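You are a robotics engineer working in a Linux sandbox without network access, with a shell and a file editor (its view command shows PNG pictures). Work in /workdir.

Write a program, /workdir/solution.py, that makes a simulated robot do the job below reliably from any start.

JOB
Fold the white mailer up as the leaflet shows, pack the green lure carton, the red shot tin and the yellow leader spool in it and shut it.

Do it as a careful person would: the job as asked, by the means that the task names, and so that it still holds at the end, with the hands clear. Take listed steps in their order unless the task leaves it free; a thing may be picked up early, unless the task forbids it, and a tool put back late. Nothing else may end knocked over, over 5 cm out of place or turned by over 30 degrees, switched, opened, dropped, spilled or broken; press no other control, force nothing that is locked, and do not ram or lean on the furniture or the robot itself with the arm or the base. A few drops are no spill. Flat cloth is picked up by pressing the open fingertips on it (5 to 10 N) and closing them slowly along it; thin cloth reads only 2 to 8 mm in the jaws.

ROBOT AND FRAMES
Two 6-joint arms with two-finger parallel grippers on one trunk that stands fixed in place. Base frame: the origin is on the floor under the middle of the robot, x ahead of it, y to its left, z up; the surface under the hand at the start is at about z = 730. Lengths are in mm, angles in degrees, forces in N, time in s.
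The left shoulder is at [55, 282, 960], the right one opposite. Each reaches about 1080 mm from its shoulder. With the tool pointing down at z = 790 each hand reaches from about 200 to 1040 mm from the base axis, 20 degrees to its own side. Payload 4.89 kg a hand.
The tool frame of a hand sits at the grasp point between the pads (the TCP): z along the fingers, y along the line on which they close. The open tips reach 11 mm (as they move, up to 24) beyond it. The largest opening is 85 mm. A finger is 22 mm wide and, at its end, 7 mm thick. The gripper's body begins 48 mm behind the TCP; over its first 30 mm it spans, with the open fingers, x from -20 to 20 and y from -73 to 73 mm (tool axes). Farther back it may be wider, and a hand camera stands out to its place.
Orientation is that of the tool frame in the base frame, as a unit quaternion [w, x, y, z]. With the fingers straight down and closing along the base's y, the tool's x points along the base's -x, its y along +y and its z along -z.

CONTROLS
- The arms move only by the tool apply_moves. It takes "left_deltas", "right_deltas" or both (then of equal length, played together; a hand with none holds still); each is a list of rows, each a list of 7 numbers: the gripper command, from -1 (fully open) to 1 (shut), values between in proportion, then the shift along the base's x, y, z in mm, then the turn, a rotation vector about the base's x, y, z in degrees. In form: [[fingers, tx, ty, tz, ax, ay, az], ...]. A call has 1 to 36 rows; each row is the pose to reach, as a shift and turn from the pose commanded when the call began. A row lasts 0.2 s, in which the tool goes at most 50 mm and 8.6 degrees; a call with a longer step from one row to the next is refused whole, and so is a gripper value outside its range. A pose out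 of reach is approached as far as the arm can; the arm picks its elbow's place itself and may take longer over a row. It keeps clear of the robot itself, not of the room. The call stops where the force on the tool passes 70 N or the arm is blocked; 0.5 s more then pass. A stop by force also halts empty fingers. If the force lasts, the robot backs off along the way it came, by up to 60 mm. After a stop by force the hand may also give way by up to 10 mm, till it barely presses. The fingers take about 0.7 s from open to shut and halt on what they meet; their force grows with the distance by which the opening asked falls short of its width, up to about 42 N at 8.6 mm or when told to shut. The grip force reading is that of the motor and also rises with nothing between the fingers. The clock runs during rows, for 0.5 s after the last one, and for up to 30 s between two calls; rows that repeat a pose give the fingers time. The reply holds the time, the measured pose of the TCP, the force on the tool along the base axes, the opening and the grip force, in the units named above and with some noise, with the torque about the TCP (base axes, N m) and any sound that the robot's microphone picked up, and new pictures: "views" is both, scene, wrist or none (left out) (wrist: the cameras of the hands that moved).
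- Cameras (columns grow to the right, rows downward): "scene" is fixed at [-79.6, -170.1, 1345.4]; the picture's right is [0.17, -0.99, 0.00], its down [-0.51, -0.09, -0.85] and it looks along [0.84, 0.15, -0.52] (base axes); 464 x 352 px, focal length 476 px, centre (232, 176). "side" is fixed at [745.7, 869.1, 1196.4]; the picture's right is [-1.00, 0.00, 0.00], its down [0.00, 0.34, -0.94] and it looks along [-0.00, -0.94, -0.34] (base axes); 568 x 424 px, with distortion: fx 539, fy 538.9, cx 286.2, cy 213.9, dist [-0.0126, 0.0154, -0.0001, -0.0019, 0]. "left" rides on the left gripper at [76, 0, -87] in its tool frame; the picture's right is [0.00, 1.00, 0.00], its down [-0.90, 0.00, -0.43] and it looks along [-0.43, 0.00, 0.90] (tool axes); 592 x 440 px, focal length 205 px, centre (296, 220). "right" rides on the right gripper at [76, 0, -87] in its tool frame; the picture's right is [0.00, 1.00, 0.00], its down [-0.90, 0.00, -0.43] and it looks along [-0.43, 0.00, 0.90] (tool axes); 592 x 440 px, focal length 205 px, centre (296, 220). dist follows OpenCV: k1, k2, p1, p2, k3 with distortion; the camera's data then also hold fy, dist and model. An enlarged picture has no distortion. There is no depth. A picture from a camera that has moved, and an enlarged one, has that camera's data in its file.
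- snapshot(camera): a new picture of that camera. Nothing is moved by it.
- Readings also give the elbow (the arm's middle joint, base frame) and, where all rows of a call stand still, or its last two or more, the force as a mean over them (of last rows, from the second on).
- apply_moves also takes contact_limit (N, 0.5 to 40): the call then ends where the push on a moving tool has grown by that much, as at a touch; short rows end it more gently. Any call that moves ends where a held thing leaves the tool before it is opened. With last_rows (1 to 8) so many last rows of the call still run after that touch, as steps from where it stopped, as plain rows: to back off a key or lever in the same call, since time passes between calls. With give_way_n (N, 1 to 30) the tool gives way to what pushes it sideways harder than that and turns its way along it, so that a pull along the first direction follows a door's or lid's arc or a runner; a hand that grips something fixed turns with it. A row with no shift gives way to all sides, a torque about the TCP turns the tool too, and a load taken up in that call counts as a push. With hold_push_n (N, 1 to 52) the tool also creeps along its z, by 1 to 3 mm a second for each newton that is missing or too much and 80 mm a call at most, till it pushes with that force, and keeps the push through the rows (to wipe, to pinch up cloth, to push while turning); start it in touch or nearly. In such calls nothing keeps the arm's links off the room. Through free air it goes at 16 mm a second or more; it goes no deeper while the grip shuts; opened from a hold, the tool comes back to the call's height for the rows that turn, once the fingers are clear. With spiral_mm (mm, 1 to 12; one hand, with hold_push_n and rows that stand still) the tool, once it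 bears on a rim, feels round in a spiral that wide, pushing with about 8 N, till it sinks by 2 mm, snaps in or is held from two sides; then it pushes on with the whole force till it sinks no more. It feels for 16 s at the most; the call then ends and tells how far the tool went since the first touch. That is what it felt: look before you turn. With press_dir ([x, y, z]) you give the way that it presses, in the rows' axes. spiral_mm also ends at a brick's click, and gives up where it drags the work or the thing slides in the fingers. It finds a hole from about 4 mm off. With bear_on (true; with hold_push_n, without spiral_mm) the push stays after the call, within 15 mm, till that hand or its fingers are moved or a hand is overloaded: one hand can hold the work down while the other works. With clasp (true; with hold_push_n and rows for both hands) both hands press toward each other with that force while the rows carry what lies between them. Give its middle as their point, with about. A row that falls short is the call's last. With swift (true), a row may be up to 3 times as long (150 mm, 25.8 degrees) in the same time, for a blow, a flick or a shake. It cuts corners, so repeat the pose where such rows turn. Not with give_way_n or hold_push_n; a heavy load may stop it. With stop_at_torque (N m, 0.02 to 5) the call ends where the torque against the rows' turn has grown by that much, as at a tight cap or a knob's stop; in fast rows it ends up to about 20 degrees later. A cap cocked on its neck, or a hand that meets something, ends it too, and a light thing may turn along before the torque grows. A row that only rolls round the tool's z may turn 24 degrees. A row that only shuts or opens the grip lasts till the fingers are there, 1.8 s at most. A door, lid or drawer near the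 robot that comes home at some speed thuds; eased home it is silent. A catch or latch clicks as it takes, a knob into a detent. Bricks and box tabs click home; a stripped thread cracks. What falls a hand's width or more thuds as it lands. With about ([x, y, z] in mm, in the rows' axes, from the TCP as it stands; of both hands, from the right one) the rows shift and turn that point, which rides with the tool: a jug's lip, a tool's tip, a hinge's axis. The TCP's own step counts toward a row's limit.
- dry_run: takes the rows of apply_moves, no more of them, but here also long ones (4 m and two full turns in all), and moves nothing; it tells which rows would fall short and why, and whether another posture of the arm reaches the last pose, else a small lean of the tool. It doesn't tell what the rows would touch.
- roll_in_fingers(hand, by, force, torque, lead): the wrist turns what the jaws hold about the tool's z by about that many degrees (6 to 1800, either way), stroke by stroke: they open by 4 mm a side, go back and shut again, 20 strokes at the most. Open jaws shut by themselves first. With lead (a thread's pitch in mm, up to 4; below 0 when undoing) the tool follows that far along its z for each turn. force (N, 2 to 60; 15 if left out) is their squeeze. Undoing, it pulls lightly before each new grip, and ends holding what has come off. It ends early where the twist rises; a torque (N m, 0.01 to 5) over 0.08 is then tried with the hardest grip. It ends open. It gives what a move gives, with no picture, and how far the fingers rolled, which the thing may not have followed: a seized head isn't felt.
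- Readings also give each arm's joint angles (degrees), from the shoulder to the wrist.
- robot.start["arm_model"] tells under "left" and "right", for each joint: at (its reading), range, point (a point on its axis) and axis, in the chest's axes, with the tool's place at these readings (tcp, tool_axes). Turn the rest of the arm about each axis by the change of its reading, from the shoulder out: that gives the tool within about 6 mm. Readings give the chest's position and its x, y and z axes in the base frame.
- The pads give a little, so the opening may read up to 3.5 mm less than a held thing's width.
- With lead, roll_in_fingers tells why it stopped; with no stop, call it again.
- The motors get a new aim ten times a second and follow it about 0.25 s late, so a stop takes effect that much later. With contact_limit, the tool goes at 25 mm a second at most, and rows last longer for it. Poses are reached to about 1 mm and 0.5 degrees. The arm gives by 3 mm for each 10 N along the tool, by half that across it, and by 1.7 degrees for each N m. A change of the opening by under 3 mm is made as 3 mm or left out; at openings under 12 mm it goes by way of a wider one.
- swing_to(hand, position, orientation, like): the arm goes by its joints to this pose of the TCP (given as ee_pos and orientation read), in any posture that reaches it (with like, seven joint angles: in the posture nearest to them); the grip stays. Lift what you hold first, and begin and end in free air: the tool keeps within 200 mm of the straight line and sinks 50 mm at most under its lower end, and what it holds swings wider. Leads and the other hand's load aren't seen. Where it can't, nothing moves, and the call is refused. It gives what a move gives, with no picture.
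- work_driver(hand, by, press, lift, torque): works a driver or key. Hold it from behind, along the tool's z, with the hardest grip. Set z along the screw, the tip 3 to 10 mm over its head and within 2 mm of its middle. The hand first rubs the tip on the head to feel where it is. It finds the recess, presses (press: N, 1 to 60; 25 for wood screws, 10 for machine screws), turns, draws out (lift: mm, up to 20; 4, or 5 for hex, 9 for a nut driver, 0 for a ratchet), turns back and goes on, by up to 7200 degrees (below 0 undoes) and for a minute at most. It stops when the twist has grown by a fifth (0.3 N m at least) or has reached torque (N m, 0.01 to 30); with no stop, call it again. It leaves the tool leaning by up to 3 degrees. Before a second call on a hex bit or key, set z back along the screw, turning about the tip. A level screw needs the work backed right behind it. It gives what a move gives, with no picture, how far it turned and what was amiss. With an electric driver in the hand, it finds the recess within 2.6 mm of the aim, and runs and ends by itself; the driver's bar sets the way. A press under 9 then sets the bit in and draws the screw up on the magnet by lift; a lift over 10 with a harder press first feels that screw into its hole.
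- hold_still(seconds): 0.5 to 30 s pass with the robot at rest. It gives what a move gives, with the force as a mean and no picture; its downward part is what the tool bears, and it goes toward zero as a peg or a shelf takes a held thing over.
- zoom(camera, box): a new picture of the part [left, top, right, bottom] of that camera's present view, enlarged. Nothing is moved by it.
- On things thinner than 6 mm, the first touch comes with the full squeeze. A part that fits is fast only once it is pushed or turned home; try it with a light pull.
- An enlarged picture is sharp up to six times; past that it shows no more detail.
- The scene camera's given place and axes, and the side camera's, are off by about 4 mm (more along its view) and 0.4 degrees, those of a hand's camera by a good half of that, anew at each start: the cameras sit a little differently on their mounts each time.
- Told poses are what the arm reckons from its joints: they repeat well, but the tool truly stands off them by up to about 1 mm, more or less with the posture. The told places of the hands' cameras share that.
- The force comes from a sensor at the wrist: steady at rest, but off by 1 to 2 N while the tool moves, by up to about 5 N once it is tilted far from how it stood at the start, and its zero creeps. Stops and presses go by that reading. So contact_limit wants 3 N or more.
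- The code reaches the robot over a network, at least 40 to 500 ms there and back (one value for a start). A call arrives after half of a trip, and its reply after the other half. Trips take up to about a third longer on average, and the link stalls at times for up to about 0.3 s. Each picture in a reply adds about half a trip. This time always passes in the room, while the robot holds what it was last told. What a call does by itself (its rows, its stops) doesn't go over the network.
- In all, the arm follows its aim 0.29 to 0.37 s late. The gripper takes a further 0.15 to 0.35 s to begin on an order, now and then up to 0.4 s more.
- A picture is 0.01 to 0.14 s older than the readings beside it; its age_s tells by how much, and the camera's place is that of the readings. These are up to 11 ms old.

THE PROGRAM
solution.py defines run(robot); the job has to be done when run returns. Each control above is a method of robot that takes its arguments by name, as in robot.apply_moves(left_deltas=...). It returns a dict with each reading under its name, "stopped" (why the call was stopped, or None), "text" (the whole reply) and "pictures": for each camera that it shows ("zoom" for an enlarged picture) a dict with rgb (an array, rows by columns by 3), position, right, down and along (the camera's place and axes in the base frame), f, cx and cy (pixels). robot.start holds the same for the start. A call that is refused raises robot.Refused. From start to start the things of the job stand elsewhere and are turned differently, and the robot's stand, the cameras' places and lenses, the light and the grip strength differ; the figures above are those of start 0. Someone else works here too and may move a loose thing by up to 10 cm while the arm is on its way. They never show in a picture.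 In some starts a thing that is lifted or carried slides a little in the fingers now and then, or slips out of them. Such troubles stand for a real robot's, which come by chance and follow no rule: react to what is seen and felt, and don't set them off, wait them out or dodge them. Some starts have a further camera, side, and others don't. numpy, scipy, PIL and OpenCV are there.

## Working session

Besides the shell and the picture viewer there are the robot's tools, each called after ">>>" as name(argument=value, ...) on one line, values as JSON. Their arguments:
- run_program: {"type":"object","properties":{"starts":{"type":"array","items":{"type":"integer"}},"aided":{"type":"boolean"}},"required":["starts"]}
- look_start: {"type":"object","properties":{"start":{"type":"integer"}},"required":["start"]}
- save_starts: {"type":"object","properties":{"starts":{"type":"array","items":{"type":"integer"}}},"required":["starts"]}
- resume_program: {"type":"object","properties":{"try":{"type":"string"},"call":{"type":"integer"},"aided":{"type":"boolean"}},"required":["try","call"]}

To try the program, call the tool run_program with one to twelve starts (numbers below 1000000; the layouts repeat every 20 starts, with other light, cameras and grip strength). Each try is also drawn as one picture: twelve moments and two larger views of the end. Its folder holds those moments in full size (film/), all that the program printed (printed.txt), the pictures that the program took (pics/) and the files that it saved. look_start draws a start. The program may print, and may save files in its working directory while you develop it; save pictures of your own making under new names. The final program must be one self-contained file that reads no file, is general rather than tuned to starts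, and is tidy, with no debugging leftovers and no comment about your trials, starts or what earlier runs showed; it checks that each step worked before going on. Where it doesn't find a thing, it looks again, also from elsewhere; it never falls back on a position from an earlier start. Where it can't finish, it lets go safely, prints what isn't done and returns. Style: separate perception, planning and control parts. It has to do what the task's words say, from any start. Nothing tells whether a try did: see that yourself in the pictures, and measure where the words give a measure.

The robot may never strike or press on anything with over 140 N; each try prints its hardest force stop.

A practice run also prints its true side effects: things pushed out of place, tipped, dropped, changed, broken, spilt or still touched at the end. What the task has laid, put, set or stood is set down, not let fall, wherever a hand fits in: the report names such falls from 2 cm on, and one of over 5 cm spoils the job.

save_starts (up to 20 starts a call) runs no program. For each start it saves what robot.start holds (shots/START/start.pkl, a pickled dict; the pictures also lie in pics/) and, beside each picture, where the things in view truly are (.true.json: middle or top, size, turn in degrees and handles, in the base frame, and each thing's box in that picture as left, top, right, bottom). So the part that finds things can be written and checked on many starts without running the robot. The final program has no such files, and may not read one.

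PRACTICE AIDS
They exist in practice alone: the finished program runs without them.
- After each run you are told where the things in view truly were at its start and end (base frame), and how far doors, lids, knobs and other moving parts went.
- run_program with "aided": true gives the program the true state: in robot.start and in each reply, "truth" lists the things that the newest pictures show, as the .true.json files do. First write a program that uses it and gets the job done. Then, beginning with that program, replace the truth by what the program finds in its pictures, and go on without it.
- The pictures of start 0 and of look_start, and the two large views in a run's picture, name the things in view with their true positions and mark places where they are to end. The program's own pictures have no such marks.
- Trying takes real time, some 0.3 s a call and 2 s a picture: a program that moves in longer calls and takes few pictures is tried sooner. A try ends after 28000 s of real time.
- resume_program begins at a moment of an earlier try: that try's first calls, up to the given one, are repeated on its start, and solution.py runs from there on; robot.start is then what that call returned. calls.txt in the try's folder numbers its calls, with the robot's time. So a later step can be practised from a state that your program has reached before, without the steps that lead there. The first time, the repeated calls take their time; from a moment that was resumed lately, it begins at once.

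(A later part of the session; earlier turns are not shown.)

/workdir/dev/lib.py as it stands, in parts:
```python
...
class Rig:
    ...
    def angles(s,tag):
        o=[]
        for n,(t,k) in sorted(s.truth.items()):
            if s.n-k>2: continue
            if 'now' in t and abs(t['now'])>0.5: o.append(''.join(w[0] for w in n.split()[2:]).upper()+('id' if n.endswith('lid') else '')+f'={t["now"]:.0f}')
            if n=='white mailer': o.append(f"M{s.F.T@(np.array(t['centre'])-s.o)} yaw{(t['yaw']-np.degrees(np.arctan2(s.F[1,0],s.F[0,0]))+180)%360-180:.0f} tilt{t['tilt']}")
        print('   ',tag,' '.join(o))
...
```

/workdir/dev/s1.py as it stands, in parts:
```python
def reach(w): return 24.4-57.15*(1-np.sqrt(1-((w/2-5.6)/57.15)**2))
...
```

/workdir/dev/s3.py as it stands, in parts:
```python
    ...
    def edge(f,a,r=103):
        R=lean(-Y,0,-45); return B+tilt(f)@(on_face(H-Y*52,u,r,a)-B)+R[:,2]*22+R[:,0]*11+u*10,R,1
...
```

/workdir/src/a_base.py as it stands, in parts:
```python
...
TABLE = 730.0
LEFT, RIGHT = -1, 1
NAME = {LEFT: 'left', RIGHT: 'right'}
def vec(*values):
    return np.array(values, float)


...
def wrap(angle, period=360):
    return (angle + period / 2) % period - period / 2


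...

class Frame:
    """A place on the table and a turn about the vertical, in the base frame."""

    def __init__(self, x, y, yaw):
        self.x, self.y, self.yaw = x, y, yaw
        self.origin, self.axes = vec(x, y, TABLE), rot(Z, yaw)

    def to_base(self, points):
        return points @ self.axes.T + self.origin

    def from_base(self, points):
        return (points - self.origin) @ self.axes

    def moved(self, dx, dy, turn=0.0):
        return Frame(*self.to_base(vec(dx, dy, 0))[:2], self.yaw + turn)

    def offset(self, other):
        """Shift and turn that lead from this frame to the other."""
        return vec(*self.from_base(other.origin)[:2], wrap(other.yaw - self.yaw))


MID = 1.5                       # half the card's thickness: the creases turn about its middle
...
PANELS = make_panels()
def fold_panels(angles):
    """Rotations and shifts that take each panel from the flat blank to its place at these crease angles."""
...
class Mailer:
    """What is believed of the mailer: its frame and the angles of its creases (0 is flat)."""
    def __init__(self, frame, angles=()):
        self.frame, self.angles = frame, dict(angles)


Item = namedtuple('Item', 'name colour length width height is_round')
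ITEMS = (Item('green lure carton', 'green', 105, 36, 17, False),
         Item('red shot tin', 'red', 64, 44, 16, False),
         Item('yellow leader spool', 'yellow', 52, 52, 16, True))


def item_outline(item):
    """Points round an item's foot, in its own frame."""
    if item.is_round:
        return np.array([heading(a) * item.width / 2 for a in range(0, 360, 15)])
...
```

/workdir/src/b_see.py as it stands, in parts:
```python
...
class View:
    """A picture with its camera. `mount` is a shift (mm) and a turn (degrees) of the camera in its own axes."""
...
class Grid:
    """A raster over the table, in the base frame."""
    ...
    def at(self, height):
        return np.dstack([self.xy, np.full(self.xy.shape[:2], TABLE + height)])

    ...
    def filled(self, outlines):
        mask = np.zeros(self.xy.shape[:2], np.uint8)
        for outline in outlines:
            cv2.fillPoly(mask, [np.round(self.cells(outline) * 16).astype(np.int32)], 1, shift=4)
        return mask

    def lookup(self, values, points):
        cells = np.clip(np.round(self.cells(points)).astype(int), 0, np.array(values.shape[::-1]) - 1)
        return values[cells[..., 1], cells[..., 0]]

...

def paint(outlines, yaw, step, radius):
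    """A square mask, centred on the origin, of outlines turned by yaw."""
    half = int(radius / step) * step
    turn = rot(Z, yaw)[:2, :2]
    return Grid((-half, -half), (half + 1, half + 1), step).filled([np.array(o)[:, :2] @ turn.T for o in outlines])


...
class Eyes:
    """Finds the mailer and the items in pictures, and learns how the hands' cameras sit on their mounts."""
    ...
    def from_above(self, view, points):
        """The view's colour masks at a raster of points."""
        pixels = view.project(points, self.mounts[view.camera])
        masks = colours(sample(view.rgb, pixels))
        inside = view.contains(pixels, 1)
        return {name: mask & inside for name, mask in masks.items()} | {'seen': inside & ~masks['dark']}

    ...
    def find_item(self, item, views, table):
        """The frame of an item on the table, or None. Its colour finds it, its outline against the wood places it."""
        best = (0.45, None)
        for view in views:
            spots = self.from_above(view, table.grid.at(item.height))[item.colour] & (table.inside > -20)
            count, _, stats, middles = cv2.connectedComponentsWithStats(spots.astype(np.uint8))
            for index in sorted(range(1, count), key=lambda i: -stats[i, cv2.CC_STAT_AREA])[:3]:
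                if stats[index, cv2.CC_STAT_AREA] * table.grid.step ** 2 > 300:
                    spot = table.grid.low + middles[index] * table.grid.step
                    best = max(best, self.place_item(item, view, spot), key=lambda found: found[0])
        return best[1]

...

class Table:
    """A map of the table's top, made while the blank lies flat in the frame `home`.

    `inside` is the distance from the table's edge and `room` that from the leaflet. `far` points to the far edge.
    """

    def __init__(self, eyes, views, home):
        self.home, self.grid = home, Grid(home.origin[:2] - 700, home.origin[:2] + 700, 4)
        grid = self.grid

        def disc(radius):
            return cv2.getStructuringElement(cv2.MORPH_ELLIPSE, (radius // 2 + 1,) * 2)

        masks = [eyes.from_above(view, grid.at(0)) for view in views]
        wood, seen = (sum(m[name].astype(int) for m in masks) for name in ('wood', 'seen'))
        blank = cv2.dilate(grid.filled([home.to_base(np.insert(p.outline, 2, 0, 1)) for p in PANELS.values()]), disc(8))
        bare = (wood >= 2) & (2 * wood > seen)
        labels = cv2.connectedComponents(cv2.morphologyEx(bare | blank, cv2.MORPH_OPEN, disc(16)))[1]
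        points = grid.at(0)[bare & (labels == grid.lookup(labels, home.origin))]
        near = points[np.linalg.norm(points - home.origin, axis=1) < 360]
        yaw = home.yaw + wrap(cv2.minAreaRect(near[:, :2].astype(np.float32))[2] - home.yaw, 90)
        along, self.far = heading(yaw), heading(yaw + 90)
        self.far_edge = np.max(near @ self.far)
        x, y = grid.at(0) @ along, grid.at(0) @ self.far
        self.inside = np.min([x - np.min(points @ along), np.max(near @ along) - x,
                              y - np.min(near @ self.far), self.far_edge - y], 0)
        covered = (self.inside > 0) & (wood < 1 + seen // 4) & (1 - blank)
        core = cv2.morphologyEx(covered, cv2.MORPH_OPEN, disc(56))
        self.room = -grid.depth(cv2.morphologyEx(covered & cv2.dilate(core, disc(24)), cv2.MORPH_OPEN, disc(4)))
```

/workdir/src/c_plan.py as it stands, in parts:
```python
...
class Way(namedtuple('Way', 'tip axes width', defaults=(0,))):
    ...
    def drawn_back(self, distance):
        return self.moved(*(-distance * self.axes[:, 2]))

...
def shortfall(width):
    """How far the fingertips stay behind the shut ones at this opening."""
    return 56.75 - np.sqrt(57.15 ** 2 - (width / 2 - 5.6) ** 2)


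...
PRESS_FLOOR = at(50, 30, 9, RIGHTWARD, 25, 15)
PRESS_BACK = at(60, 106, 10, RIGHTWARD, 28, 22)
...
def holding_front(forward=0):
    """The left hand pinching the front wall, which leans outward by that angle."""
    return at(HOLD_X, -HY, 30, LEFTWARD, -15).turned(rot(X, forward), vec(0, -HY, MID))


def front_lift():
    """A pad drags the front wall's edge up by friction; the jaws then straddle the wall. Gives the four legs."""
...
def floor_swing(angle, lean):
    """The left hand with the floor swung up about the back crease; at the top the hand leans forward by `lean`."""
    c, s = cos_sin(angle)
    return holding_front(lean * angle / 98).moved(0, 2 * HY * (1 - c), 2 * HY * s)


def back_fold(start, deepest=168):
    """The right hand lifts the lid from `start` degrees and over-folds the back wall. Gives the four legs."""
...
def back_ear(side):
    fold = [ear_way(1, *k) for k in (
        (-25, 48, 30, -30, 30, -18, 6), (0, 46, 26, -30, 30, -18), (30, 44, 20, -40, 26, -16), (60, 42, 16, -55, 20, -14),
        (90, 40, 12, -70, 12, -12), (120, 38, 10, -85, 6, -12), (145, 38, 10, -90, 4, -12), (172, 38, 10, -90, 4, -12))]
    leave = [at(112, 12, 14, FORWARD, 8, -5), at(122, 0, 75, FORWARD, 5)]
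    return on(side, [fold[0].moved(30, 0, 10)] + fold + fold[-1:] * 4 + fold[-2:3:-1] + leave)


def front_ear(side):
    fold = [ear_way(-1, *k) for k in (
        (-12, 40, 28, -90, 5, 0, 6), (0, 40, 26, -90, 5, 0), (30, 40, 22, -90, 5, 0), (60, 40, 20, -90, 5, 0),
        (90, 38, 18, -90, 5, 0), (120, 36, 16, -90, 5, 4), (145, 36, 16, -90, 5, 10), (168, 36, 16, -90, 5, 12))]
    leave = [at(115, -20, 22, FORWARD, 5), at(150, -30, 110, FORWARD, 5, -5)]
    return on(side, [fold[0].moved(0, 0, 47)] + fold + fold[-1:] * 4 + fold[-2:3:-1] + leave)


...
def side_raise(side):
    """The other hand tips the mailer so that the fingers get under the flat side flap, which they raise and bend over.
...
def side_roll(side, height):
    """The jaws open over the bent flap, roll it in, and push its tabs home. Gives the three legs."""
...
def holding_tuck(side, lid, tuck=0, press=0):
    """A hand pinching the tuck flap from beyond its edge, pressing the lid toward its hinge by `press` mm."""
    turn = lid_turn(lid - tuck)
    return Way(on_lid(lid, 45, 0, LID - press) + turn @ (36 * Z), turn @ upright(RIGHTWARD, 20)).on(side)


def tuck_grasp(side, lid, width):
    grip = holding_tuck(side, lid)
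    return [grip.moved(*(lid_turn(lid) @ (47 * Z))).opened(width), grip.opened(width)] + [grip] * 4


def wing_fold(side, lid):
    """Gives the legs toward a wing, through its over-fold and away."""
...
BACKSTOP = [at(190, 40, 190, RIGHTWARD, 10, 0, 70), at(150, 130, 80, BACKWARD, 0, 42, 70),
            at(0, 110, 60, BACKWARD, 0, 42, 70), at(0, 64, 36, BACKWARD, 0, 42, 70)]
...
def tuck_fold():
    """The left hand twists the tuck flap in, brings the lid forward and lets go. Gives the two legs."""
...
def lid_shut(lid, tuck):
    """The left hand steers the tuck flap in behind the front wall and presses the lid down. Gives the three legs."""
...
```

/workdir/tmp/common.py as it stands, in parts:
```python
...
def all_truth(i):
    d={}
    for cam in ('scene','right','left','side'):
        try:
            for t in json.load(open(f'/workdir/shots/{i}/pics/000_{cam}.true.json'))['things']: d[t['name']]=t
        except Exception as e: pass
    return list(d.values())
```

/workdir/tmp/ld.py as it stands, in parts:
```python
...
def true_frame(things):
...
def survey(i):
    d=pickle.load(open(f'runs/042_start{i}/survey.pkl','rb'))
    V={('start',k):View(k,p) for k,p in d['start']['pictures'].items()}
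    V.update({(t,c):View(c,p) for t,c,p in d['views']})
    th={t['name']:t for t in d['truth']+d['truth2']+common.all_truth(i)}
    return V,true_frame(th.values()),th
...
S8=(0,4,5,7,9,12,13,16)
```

View /workdir/tmp/o.jpg

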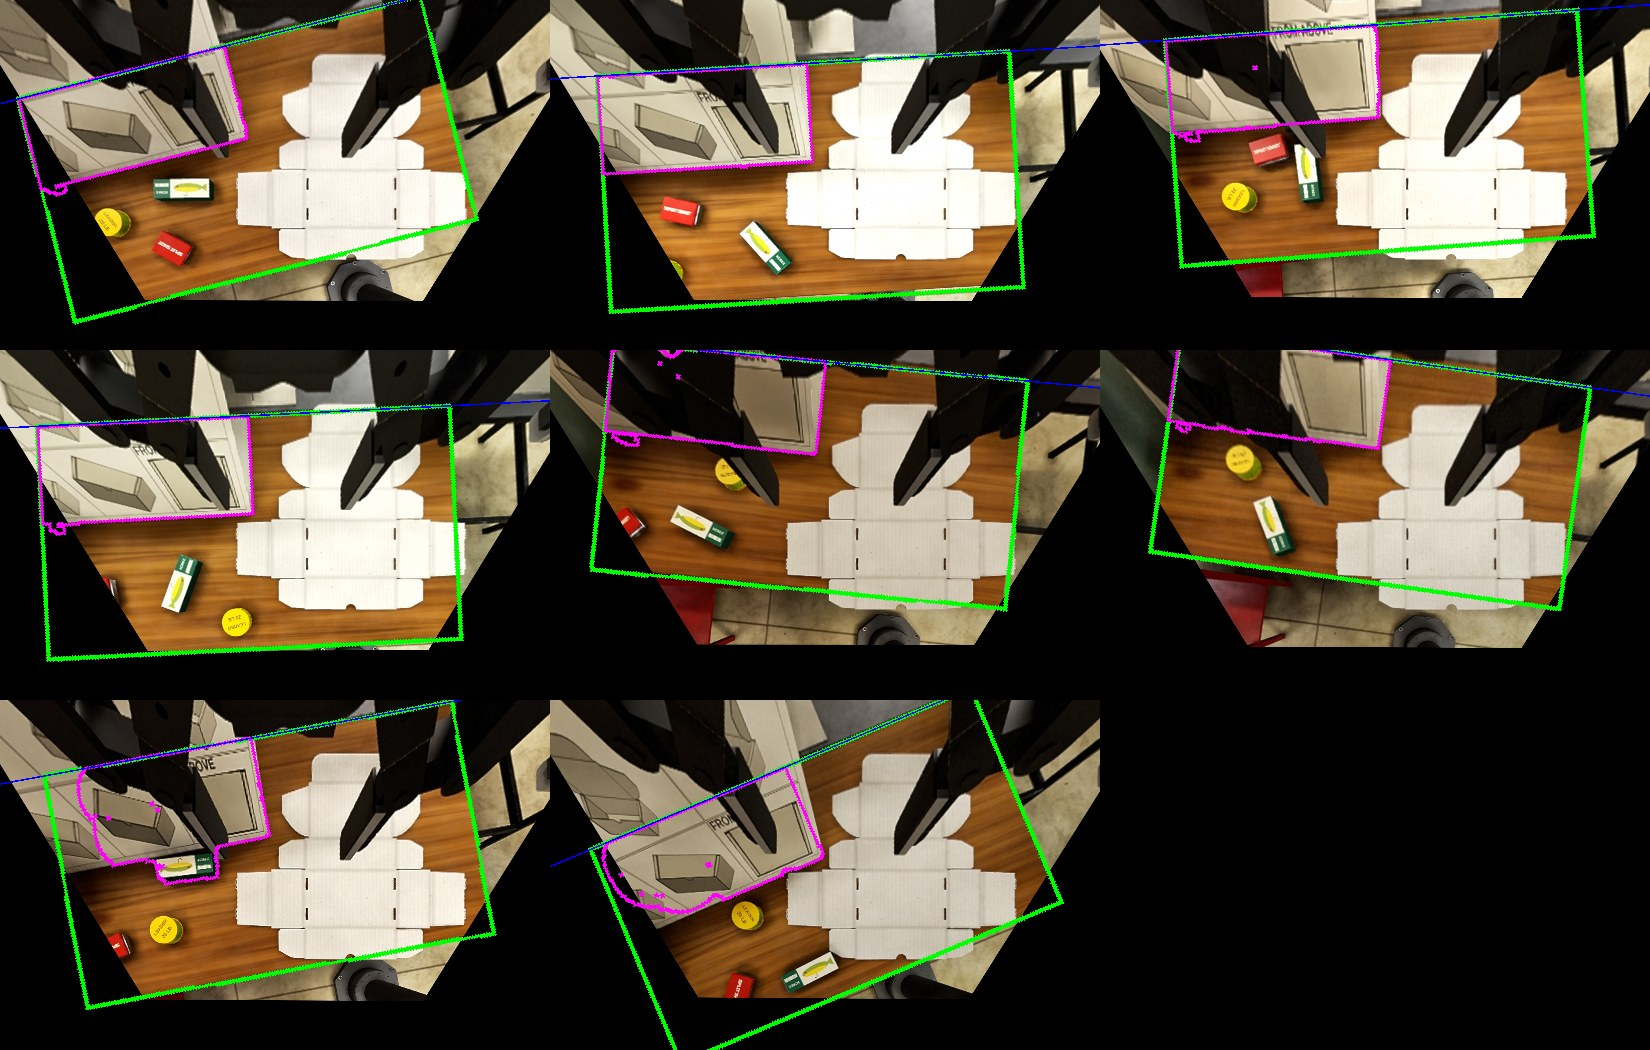

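```bash
cd /workdir && python3 - <<'P'
p='src/b_see.py'; s=open(p).read()
a=s.index('class Table:')
s=s[:a]+'''class Table:
    """The table's top and the leaflet that stands at its far edge, seen while the blank lies flat in the frame `home`.

    Both are rectangles in `frame`, which is `home` turned to lie along the table.
    """

    LEAFLET_LEAN = 0.45         # how far the leaflet recedes for each mm of height

    def __init__(self, eyes, views, home):
        def opened(mask, radius):
            disc = cv2.getStructuringElement(cv2.MORPH_ELLIPSE, (radius // 2 + 1,) * 2)
            return cv2.morphologyEx(mask.astype(np.uint8), cv2.MORPH_OPEN, disc)

        self.grid = grid = Grid(home.origin[:2] - 700, home.origin[:2] + 700, 4)
        masks = [eyes.from_above(view, grid.at(0)) for view in views]
        wood, seen = (sum(m[name].astype(int) for m in masks) for name in ('wood', 'seen'))
        blank = grid.filled([home.to_base(np.insert(p.outline, 2, 0, 1)) for p in PANELS.values()])
        blank = cv2.dilate(blank, None, iterations=2) > 0
        bare = (wood >= 2) & (2 * wood > seen)
        labels = cv2.connectedComponents(opened(bare | blank, 16))[1]
        bare &= labels == labels[tuple(np.array(labels.shape) // 2)]
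        near = bare & (np.linalg.norm(grid.at(0) - home.origin, axis=-1) < 360)
        turn = cv2.minAreaRect(grid.xy[near].astype(np.float32))[2] - home.yaw
        self.frame = home.moved(0, 0, wrap(turn, 90))
        x, y, _ = np.moveaxis(self.frame.from_base(grid.at(0)), -1, 0)
        self.low, self.high = vec(x[bare].min(), y[near].min()), vec(x[near].max(), y[near].max())
        covered = opened((self.inside(grid.at(0)) > 0) & (wood < 1 + seen // 4) & ~blank, 56) > 0
        self.leaflet = None
        if covered.any():
            self.leaflet = x[covered].min(), x[covered].max(), 2 * np.median(y[covered]) - self.high[1]

    def inside(self, points):
        """How far points of the base frame lie inside the table's edge."""
        local = self.frame.from_base(points)[..., :2]
        return np.minimum(local - self.low, self.high - local).min(-1)

    def before_far_edge(self, points):
        return self.high[1] - self.frame.from_base(points)[..., 1]

    def from_leaflet(self, points):
        x, y, z = np.moveaxis(self.frame.from_base(points), -1, 0)
        if self.leaflet is None:
            return np.full(x.shape, np.inf)
        left, right, front = self.leaflet
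        return box_distance(np.maximum(left - x, x - right), (front + self.LEAFLET_LEAN * z - y) * 0.9)
'''
s=s.replace("& (table.inside > -20)","& on_table").replace("        best = (0.45, None)\n","        best, on_table = (0.45, None), table.inside(table.grid.at(0)) > -20\n")
a=s.index('    def lookup(self'); b=s.index('def paint(')
s=s[:a].rstrip()+'\n\n\n'+s[b:]
open(p,'w').write(s)
p='src/a_base.py'; s=open(p).read()
s=s.replace('''class Frame:''','''def box_distance(*gaps):
    """Distance from a box, negative inside it, from the gaps to its faces along each axis."""
    gaps = np.array(np.broadcast_arrays(*gaps))
    return np.linalg.norm(np.maximum(gaps, 0), axis=0) + np.minimum(gaps.max(0), 0)


class Frame:''')
s=s.replace('''        self.frame, self.angles = frame, dict(angles)
''','''        self.frame, self.angles = frame, dict(angles)


def card_points(angles):
    """Points round all panels at these crease angles, in the mailer's frame."""
    points = []
    for panel, turn, shift in zip(PANELS.values(), *fold_panels(angles)):
        corners = np.insert(panel.outline, 2, MID, 1)
        for a, b in zip(corners, np.roll(corners, -1, 0)):
            points += list(np.linspace(a, b, int(np.linalg.norm(b - a) / 35) + 1, endpoint=False) @ turn.T + shift)
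    return np.array(points)
''')
open(p,'w').write(s)
P
cat > src/d_choose.py <<'E'


# ---- Where to work: reach and room -------------------------------------------------------------------------------------

def hand_balls(way):
    """Balls (middle, radius) that make up a hand: the fingers, their knuckles, the body, the camera, the wrist."""
    half = way.width / 2
    parts = [(0, s * y, back + shortfall(way.width) * (back < 50), radius) for s in (-1, 1) for y, back, radius in
             ((half + 2, 8, 9), (half + 4, 30, 13), (22 + half / 2, 58, 18), (40 + half / 4, 80, 21))]
    parts += [(0, 0, 125, 44), (0, 0, 190, 46), (72, 0, 122, 34), (0, 0, WRIST, 62)]
    return [(*(way.tip + way.axes @ (x, y, -back)), radius) for x, y, back, radius in parts]


class Planner:
    """Rates paths by reach and by the room round them, and so chooses where the mailer is to stand."""

    NEAREST, FARTHEST = 300, 890        # the wrist's range from the axis of its arm

    def __init__(self, start):
        chest = np.array(start['chest position'])
        self.shoulders = {side: chest + start['arm_model'][NAME[side]]['point'][0] for side in NAME}
        self.table, self.items = None, {}

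    def strain(self, side, wrists):
        """By how much the worst of these wrist places is out of easy reach."""
        arm = wrists - self.shoulders[side]
        excess = np.maximum(self.NEAREST - np.linalg.norm(arm[..., :2], axis=-1), np.linalg.norm(arm, axis=-1) - self.FARTHEST)
        return np.maximum(excess.max(-1), 0)

    def from_items(self, points):
        gaps = [np.full(points.shape[:-1], np.inf)]
        for item, frame in self.items.items():
            x, y, z = np.moveaxis(abs(frame.from_base(points)), -1, 0)
            across = [np.hypot(x, y) - item.width / 2] if item.is_round else [x - item.length / 2, y - item.width / 2]
            gaps.append(box_distance(*across, z - item.height))
        return np.min(gaps, 0)

    def hand_cost(self, side, path, place):
        """The cost of a path that `place` takes to the base frame, in one or several ways."""
        balls = np.array([ball for way in path for ball in hand_balls(way)])
        middles, radii = place(balls[:, :3]), balls[:, 3]
        trunk = box_distance(middles[..., 0] - 120, middles[..., 2] - TABLE - 80)
        return (3 * self.strain(side, place(np.array([way.drawn_back(WRIST).tip for way in path])))
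                + 2 * overlap(self.table.from_leaflet(middles) - radii, 12)
                + 2 * overlap(self.from_items(middles) - radii, 8) + 2 * overlap(trunk - radii, 10)
                + 0.5 * overlap(self.table.before_far_edge(middles) - radii, 0))

    def card_cost(self, states, place):
        card = place(np.vstack([card_points(angles) for angles in states]))
        floor = place(np.insert(PANELS['floor'].outline, 2, 0, 1))
        return (0.6 * overlap(self.from_items(card), 6) + overlap(self.table.from_leaflet(card), 8)
                + 3 * overlap(self.table.inside(floor), 12))

    def cost(self, frames, paths, states):
        def place(points):
            return np.array([frame.to_base(points) for frame in frames])

        return self.card_cost(states, place) + sum(self.hand_cost(side, path, place) for side, path in paths.items())

    def best_stand(self, mailer, paths, states):
        """The frame to which the mailer is best slid for these paths, in which it takes these crease angles."""
        paths = {side: list({way.tip.tobytes(): way for way in path}.values()) for side, path in paths.items()}
        best = np.zeros(3)
        for steps, count in ((vec(36, 36, 16), 3), (vec(14, 14, 6), 2), (vec(6, 6, 3), 1)):
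            moves = best + steps * (np.indices((2 * count + 1,) * 3).reshape(3, -1).T - count)
            halfway = [mailer.frame.moved(*move / 2) for move in moves]
            costs = (self.cost([mailer.frame.moved(*move) for move in moves], paths, states)
                     + self.cost(halfway, {}, [mailer.angles]) / 2
                     + 0.05 * np.hypot(*moves.T[:2]) + 0.15 * abs(moves[:, 2]) + 3 * moves.any(1))
            best = moves[costs.argmin()]
        return best


def overlap(gaps, margin):
    return np.maximum(margin - gaps.min(-1), 0)
E
sed -i 's/^TIP = 24.0  .*/TIP, WRIST = 24.0, 266.0        # from the shut fingertips back to the TCP and to the wrist/' src/c_plan.py
cat > tmp/t5.py <<'E'
exec(open('tmp/ld.py').read())
def flat(legs): return [w for l in legs for w in l]
def stages():
    up={'front':90,'back':86,'lid':-34,'left back ear':-29,'right back ear':-29}
    r=up|{'right back ear':90,'right front ear':90,'right outer':90,'right top':90,'right inner':90}
    full=r|{'left back ear':90,'left front ear':90,'left outer':90,'left top':90,'left inner':90}
    def sidework(sd):
        legs=side_raise(sd); return back_ear(sd)+front_ear(sd)+flat(l[0] for l in legs)+flat(side_roll(sd,75)), flat(l[1] for l in legs)
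    a,b=sidework(RIGHT); c,d=sidework(LEFT)
    return [('back',{'front':90,'back':41},{LEFT:[holding_front(25),holding_front(-3)],RIGHT:flat(back_fold(41))},[{'front':90,'back':41},up]),
      ('right',up,{RIGHT:a,LEFT:b},[up]),('left',r,{LEFT:c,RIGHT:d},[r]),
      ('close',full,{RIGHT:tuck_grasp(RIGHT,124,60)+[holding_tuck(RIGHT,78)]+flat(wing_fold(RIGHT,78))+BACKSTOP,LEFT:flat(wing_fold(LEFT,85))+tuck_grasp(LEFT,78,40)+flat(tuck_fold())+flat(lid_shut(80,56))},[full])]
def parts(P,F,paths,states):
    o=''
    for sd,path in paths.items():
        B=np.array([b for w in path for b in hand_balls(w)]); M=F.to_base(B[:,:3]); r=B[:,3]
        W=F.to_base(np.array([w.drawn_back(WRIST).tip for w in path]))-P.shoulders[sd]
        for n,v,lim in (('near',np.linalg.norm(W[:,:2],axis=1).min()-280,15),('far',910-np.linalg.norm(W,axis=1).max(),15),('leaf',(P.table.from_leaflet(M)-r).min(),8),('item',(P.from_items(M)-r).min(),5),('rear',(P.table.before_far_edge(M)-r).min(),-10)):
            if v<lim: o+=f' {NAME[sd][0]}{n}{v:.0f}'
    C=F.to_base(np.vstack([card_points(a) for a in states])); fl=F.to_base(np.insert(PANELS['floor'].outline,2,0,1))
    for n,v,lim in (('citem',P.from_items(C).min(),2),('cleaf',P.table.from_leaflet(C).min(),2),('edge',P.table.inside(fl).min(),8)):
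        if v<lim: o+=f' {n}{v:.0f}'
    return o
def setup(i):
    st=pickle.load(open(f'shots/{i}/start.pkl','rb')); th={t['name']:t for t in common.all_truth(i)}; T=true_frame(th.values()); E=Eyes()
    if i in S8: V,_,_=survey(i); H=[v for k,v in V.items() if k[1]!='side' and k[0] in('start','s0','s1')]
    else: H=[View(k,p) for k,p in st['pictures'].items()]
    P=Planner(st); P.table=Table(E,H,T); P.items={it:Frame(*th[it.name]['centre'][:2],th[it.name]['yaw']) for it in ITEMS}
    if i not in S8 and np.any(abs(P.table.high-P.table.low-(745,430))>60): print('   table?',P.table.high-P.table.low)
    return P,T
if __name__=='__main__':
  for i in map(int,sys.argv[1:]) if sys.argv[1:] else range(20):
    P,T=setup(i); F=T; tb=P.table
    o=f'{i} tab{wrap(tb.frame.yaw-T.yaw):.0f} {tb.low.round()} {tb.high.round()} leaf{np.round(tb.leaflet[1:]) if tb.leaflet else None} A:'+parts(P,T,{LEFT:flat(front_lift())+[floor_swing(a,12) for a in (30,60,98)],RIGHT:[PRESS_FLOOR,PRESS_BACK]},[{}])+'\n    '
    for n,now,paths,states in stages():
        t=time.time(); mv=P.best_stand(Mailer(F,now),paths,states); F=F.moved(*mv); o+=f' {n}{T.offset(F).round().astype(int)}'+parts(P,F,paths,states)
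    print(o,f'{time.time()-t:.1f}s')
E
python3 tmp/t5.py
```

```text
0 tab14 [-597.  -99.] [235. 359.] leaf[-173.  167.] A:
     back[0 0 0] right[0 0 0] left[0 0 0] close[-2 -2  7] 0.1s
   table? [837.2 480.8]
1 tab7 [-611. -147.] [226. 334.] leaf[-184.  107.] A:
     back[  0 -30   0] right[  0 -30   0] left[  0 -30   0] close[  0 -30   0] 0.1s
   table? [950.4 478. ]
2 tab9 [-724. -133.] [226. 345.] leaf[-144.  153.] A:
     back[  0 -16   0] right[-22  -8   0] left[-22  -8   0] close[-30 -30   0] 0.1s
   table? [840.9 457.9]
3 tab7 [-567. -102.] [274. 356.] leaf[-137.  181.] A:
     back[0 0 0] right[-36   8   0] left[-36   8   0] close[-44   0   0] 0.1s
4 tab3 [-594. -187.] [235. 286.] leaf[-170.   88.] A:
     back[ 22 -86   0] right[-100  -28   -6] citem-1 left[ 34 -58 -10] close[-79 -75 -10] 0.1s
5 tab4 [-552.  -96.] [280. 359.] leaf[-127.  178.] A:
     back[ 6 -8  0] right[ 6 -8  0] left[  6 -16   4] close[ 94 -10   4] 0.1s
   table? [837.2 486.5]
6 tab12 [-566. -184.] [272. 303.] leaf[-127.  110.] A:
     back[ 16 -50   0] right[ 16 -50   0] left[ 54 -44   0] close[ 54 -44   0] 0.1s
7 tab4 [-615. -185.] [216. 276.] leaf[-189.   86.] A:
     back[ 36 -94   0] right[ 30 -64   0] left[ 30 -64   0] close[ 14 -86   0] 0.1s
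   table? [831.6 475.2]
8 tab-1 [-619. -181.] [212. 294.] leaf[-181.   96.] A:
     back[  0 -94   0] right[  0 -94   0] left[  0 -94   0] close[ -2 -94   0] 0.1s
9 tab-5 [-608.  -97.] [221. 360.] leaf[-180.  182.] A:
     back[  6 -28  -4] right[-10 -27  -4] left[-10 -27  -4] close[-18 -26  -4] 0.1s
   table? [834.4 472.3]
10 tab13 [-591. -181.] [243. 291.] leaf[-170.  105.] A:
     back[ 30 -58   0] right[-28 -50 -12] left[ 25 -53 -12] close[  4 -71 -11] 0.1s
   table? [823.1 466.7]
11 tab20 [-526. -136.] [297. 331.] leaf[-99. 144.] A: cleaf1
     back[ 6 -8  0] right[ 6 -8  0] left[22 -8 16] close[  9 -43  19] 0.2s
12 tab-8 [-597.  -89.] [233. 359.] leaf[-171.  182.] A:
     back[  0  -6 -13] right[-72  31  -6] left[-72  31  -6] close[-97   0  -7] 0.1s
13 tab11 [-557. -116.] [272. 351.] leaf[-139.  170.] A:
     back[0 0 0] right[0 0 0] left[0 0 0] close[ 2 -6  0] 0.2s
   table? [837.7 478.6]
14 tab0 [-586. -163.] [251. 316.] leaf[-159.  106.] A:
     back[  0 -66   0] right[  0 -66   0] left[  0 -66   0] close[  0 -66   0] 0.2s
   table? [835.7 492.2]
15 tab-7 [-588. -154.] [248. 338.] leaf[-155.  162.] A: cleaf-4
     back[ -6 -66   0] right[ -6 -66   0] left[ -6 -66   0] close[ -6 -66   0] 0.1s
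16 tab23 [-538. -135.] [303. 337.] leaf[-108.  174.] A: citem1
     back[38  6  7] right[ 44   7 -47] left[44  7 -5] close[-47 -44   2] 0.1s
   table? [830.5 459.5]
17 tab-3 [-608. -100.] [222. 359.] leaf[-173.  171.] A:
     back[  0 -22  -4] right[-35 -12  -4] left[-35 -12  -4] close[-43 -11  -4] 0.1s
   table? [891.3 433.4]
18 tab29 [-575.  -73.] [316. 360.] leaf[-82. 223.] A: lnear-49 edge-21
     back[ 58 122 -10] right[ 58 122 -10] left[ 93 116 -20] close[111 124 -33] 0.2s
   table? [851.4 469.5]
19 tab-6 [-614. -173.] [238. 297.] leaf[-170.  110.] A:
     back[-14 -72 -10] right[-22 -71 -10] left[-22 -71 -10] close[-22 -71 -10] 0.1s
```

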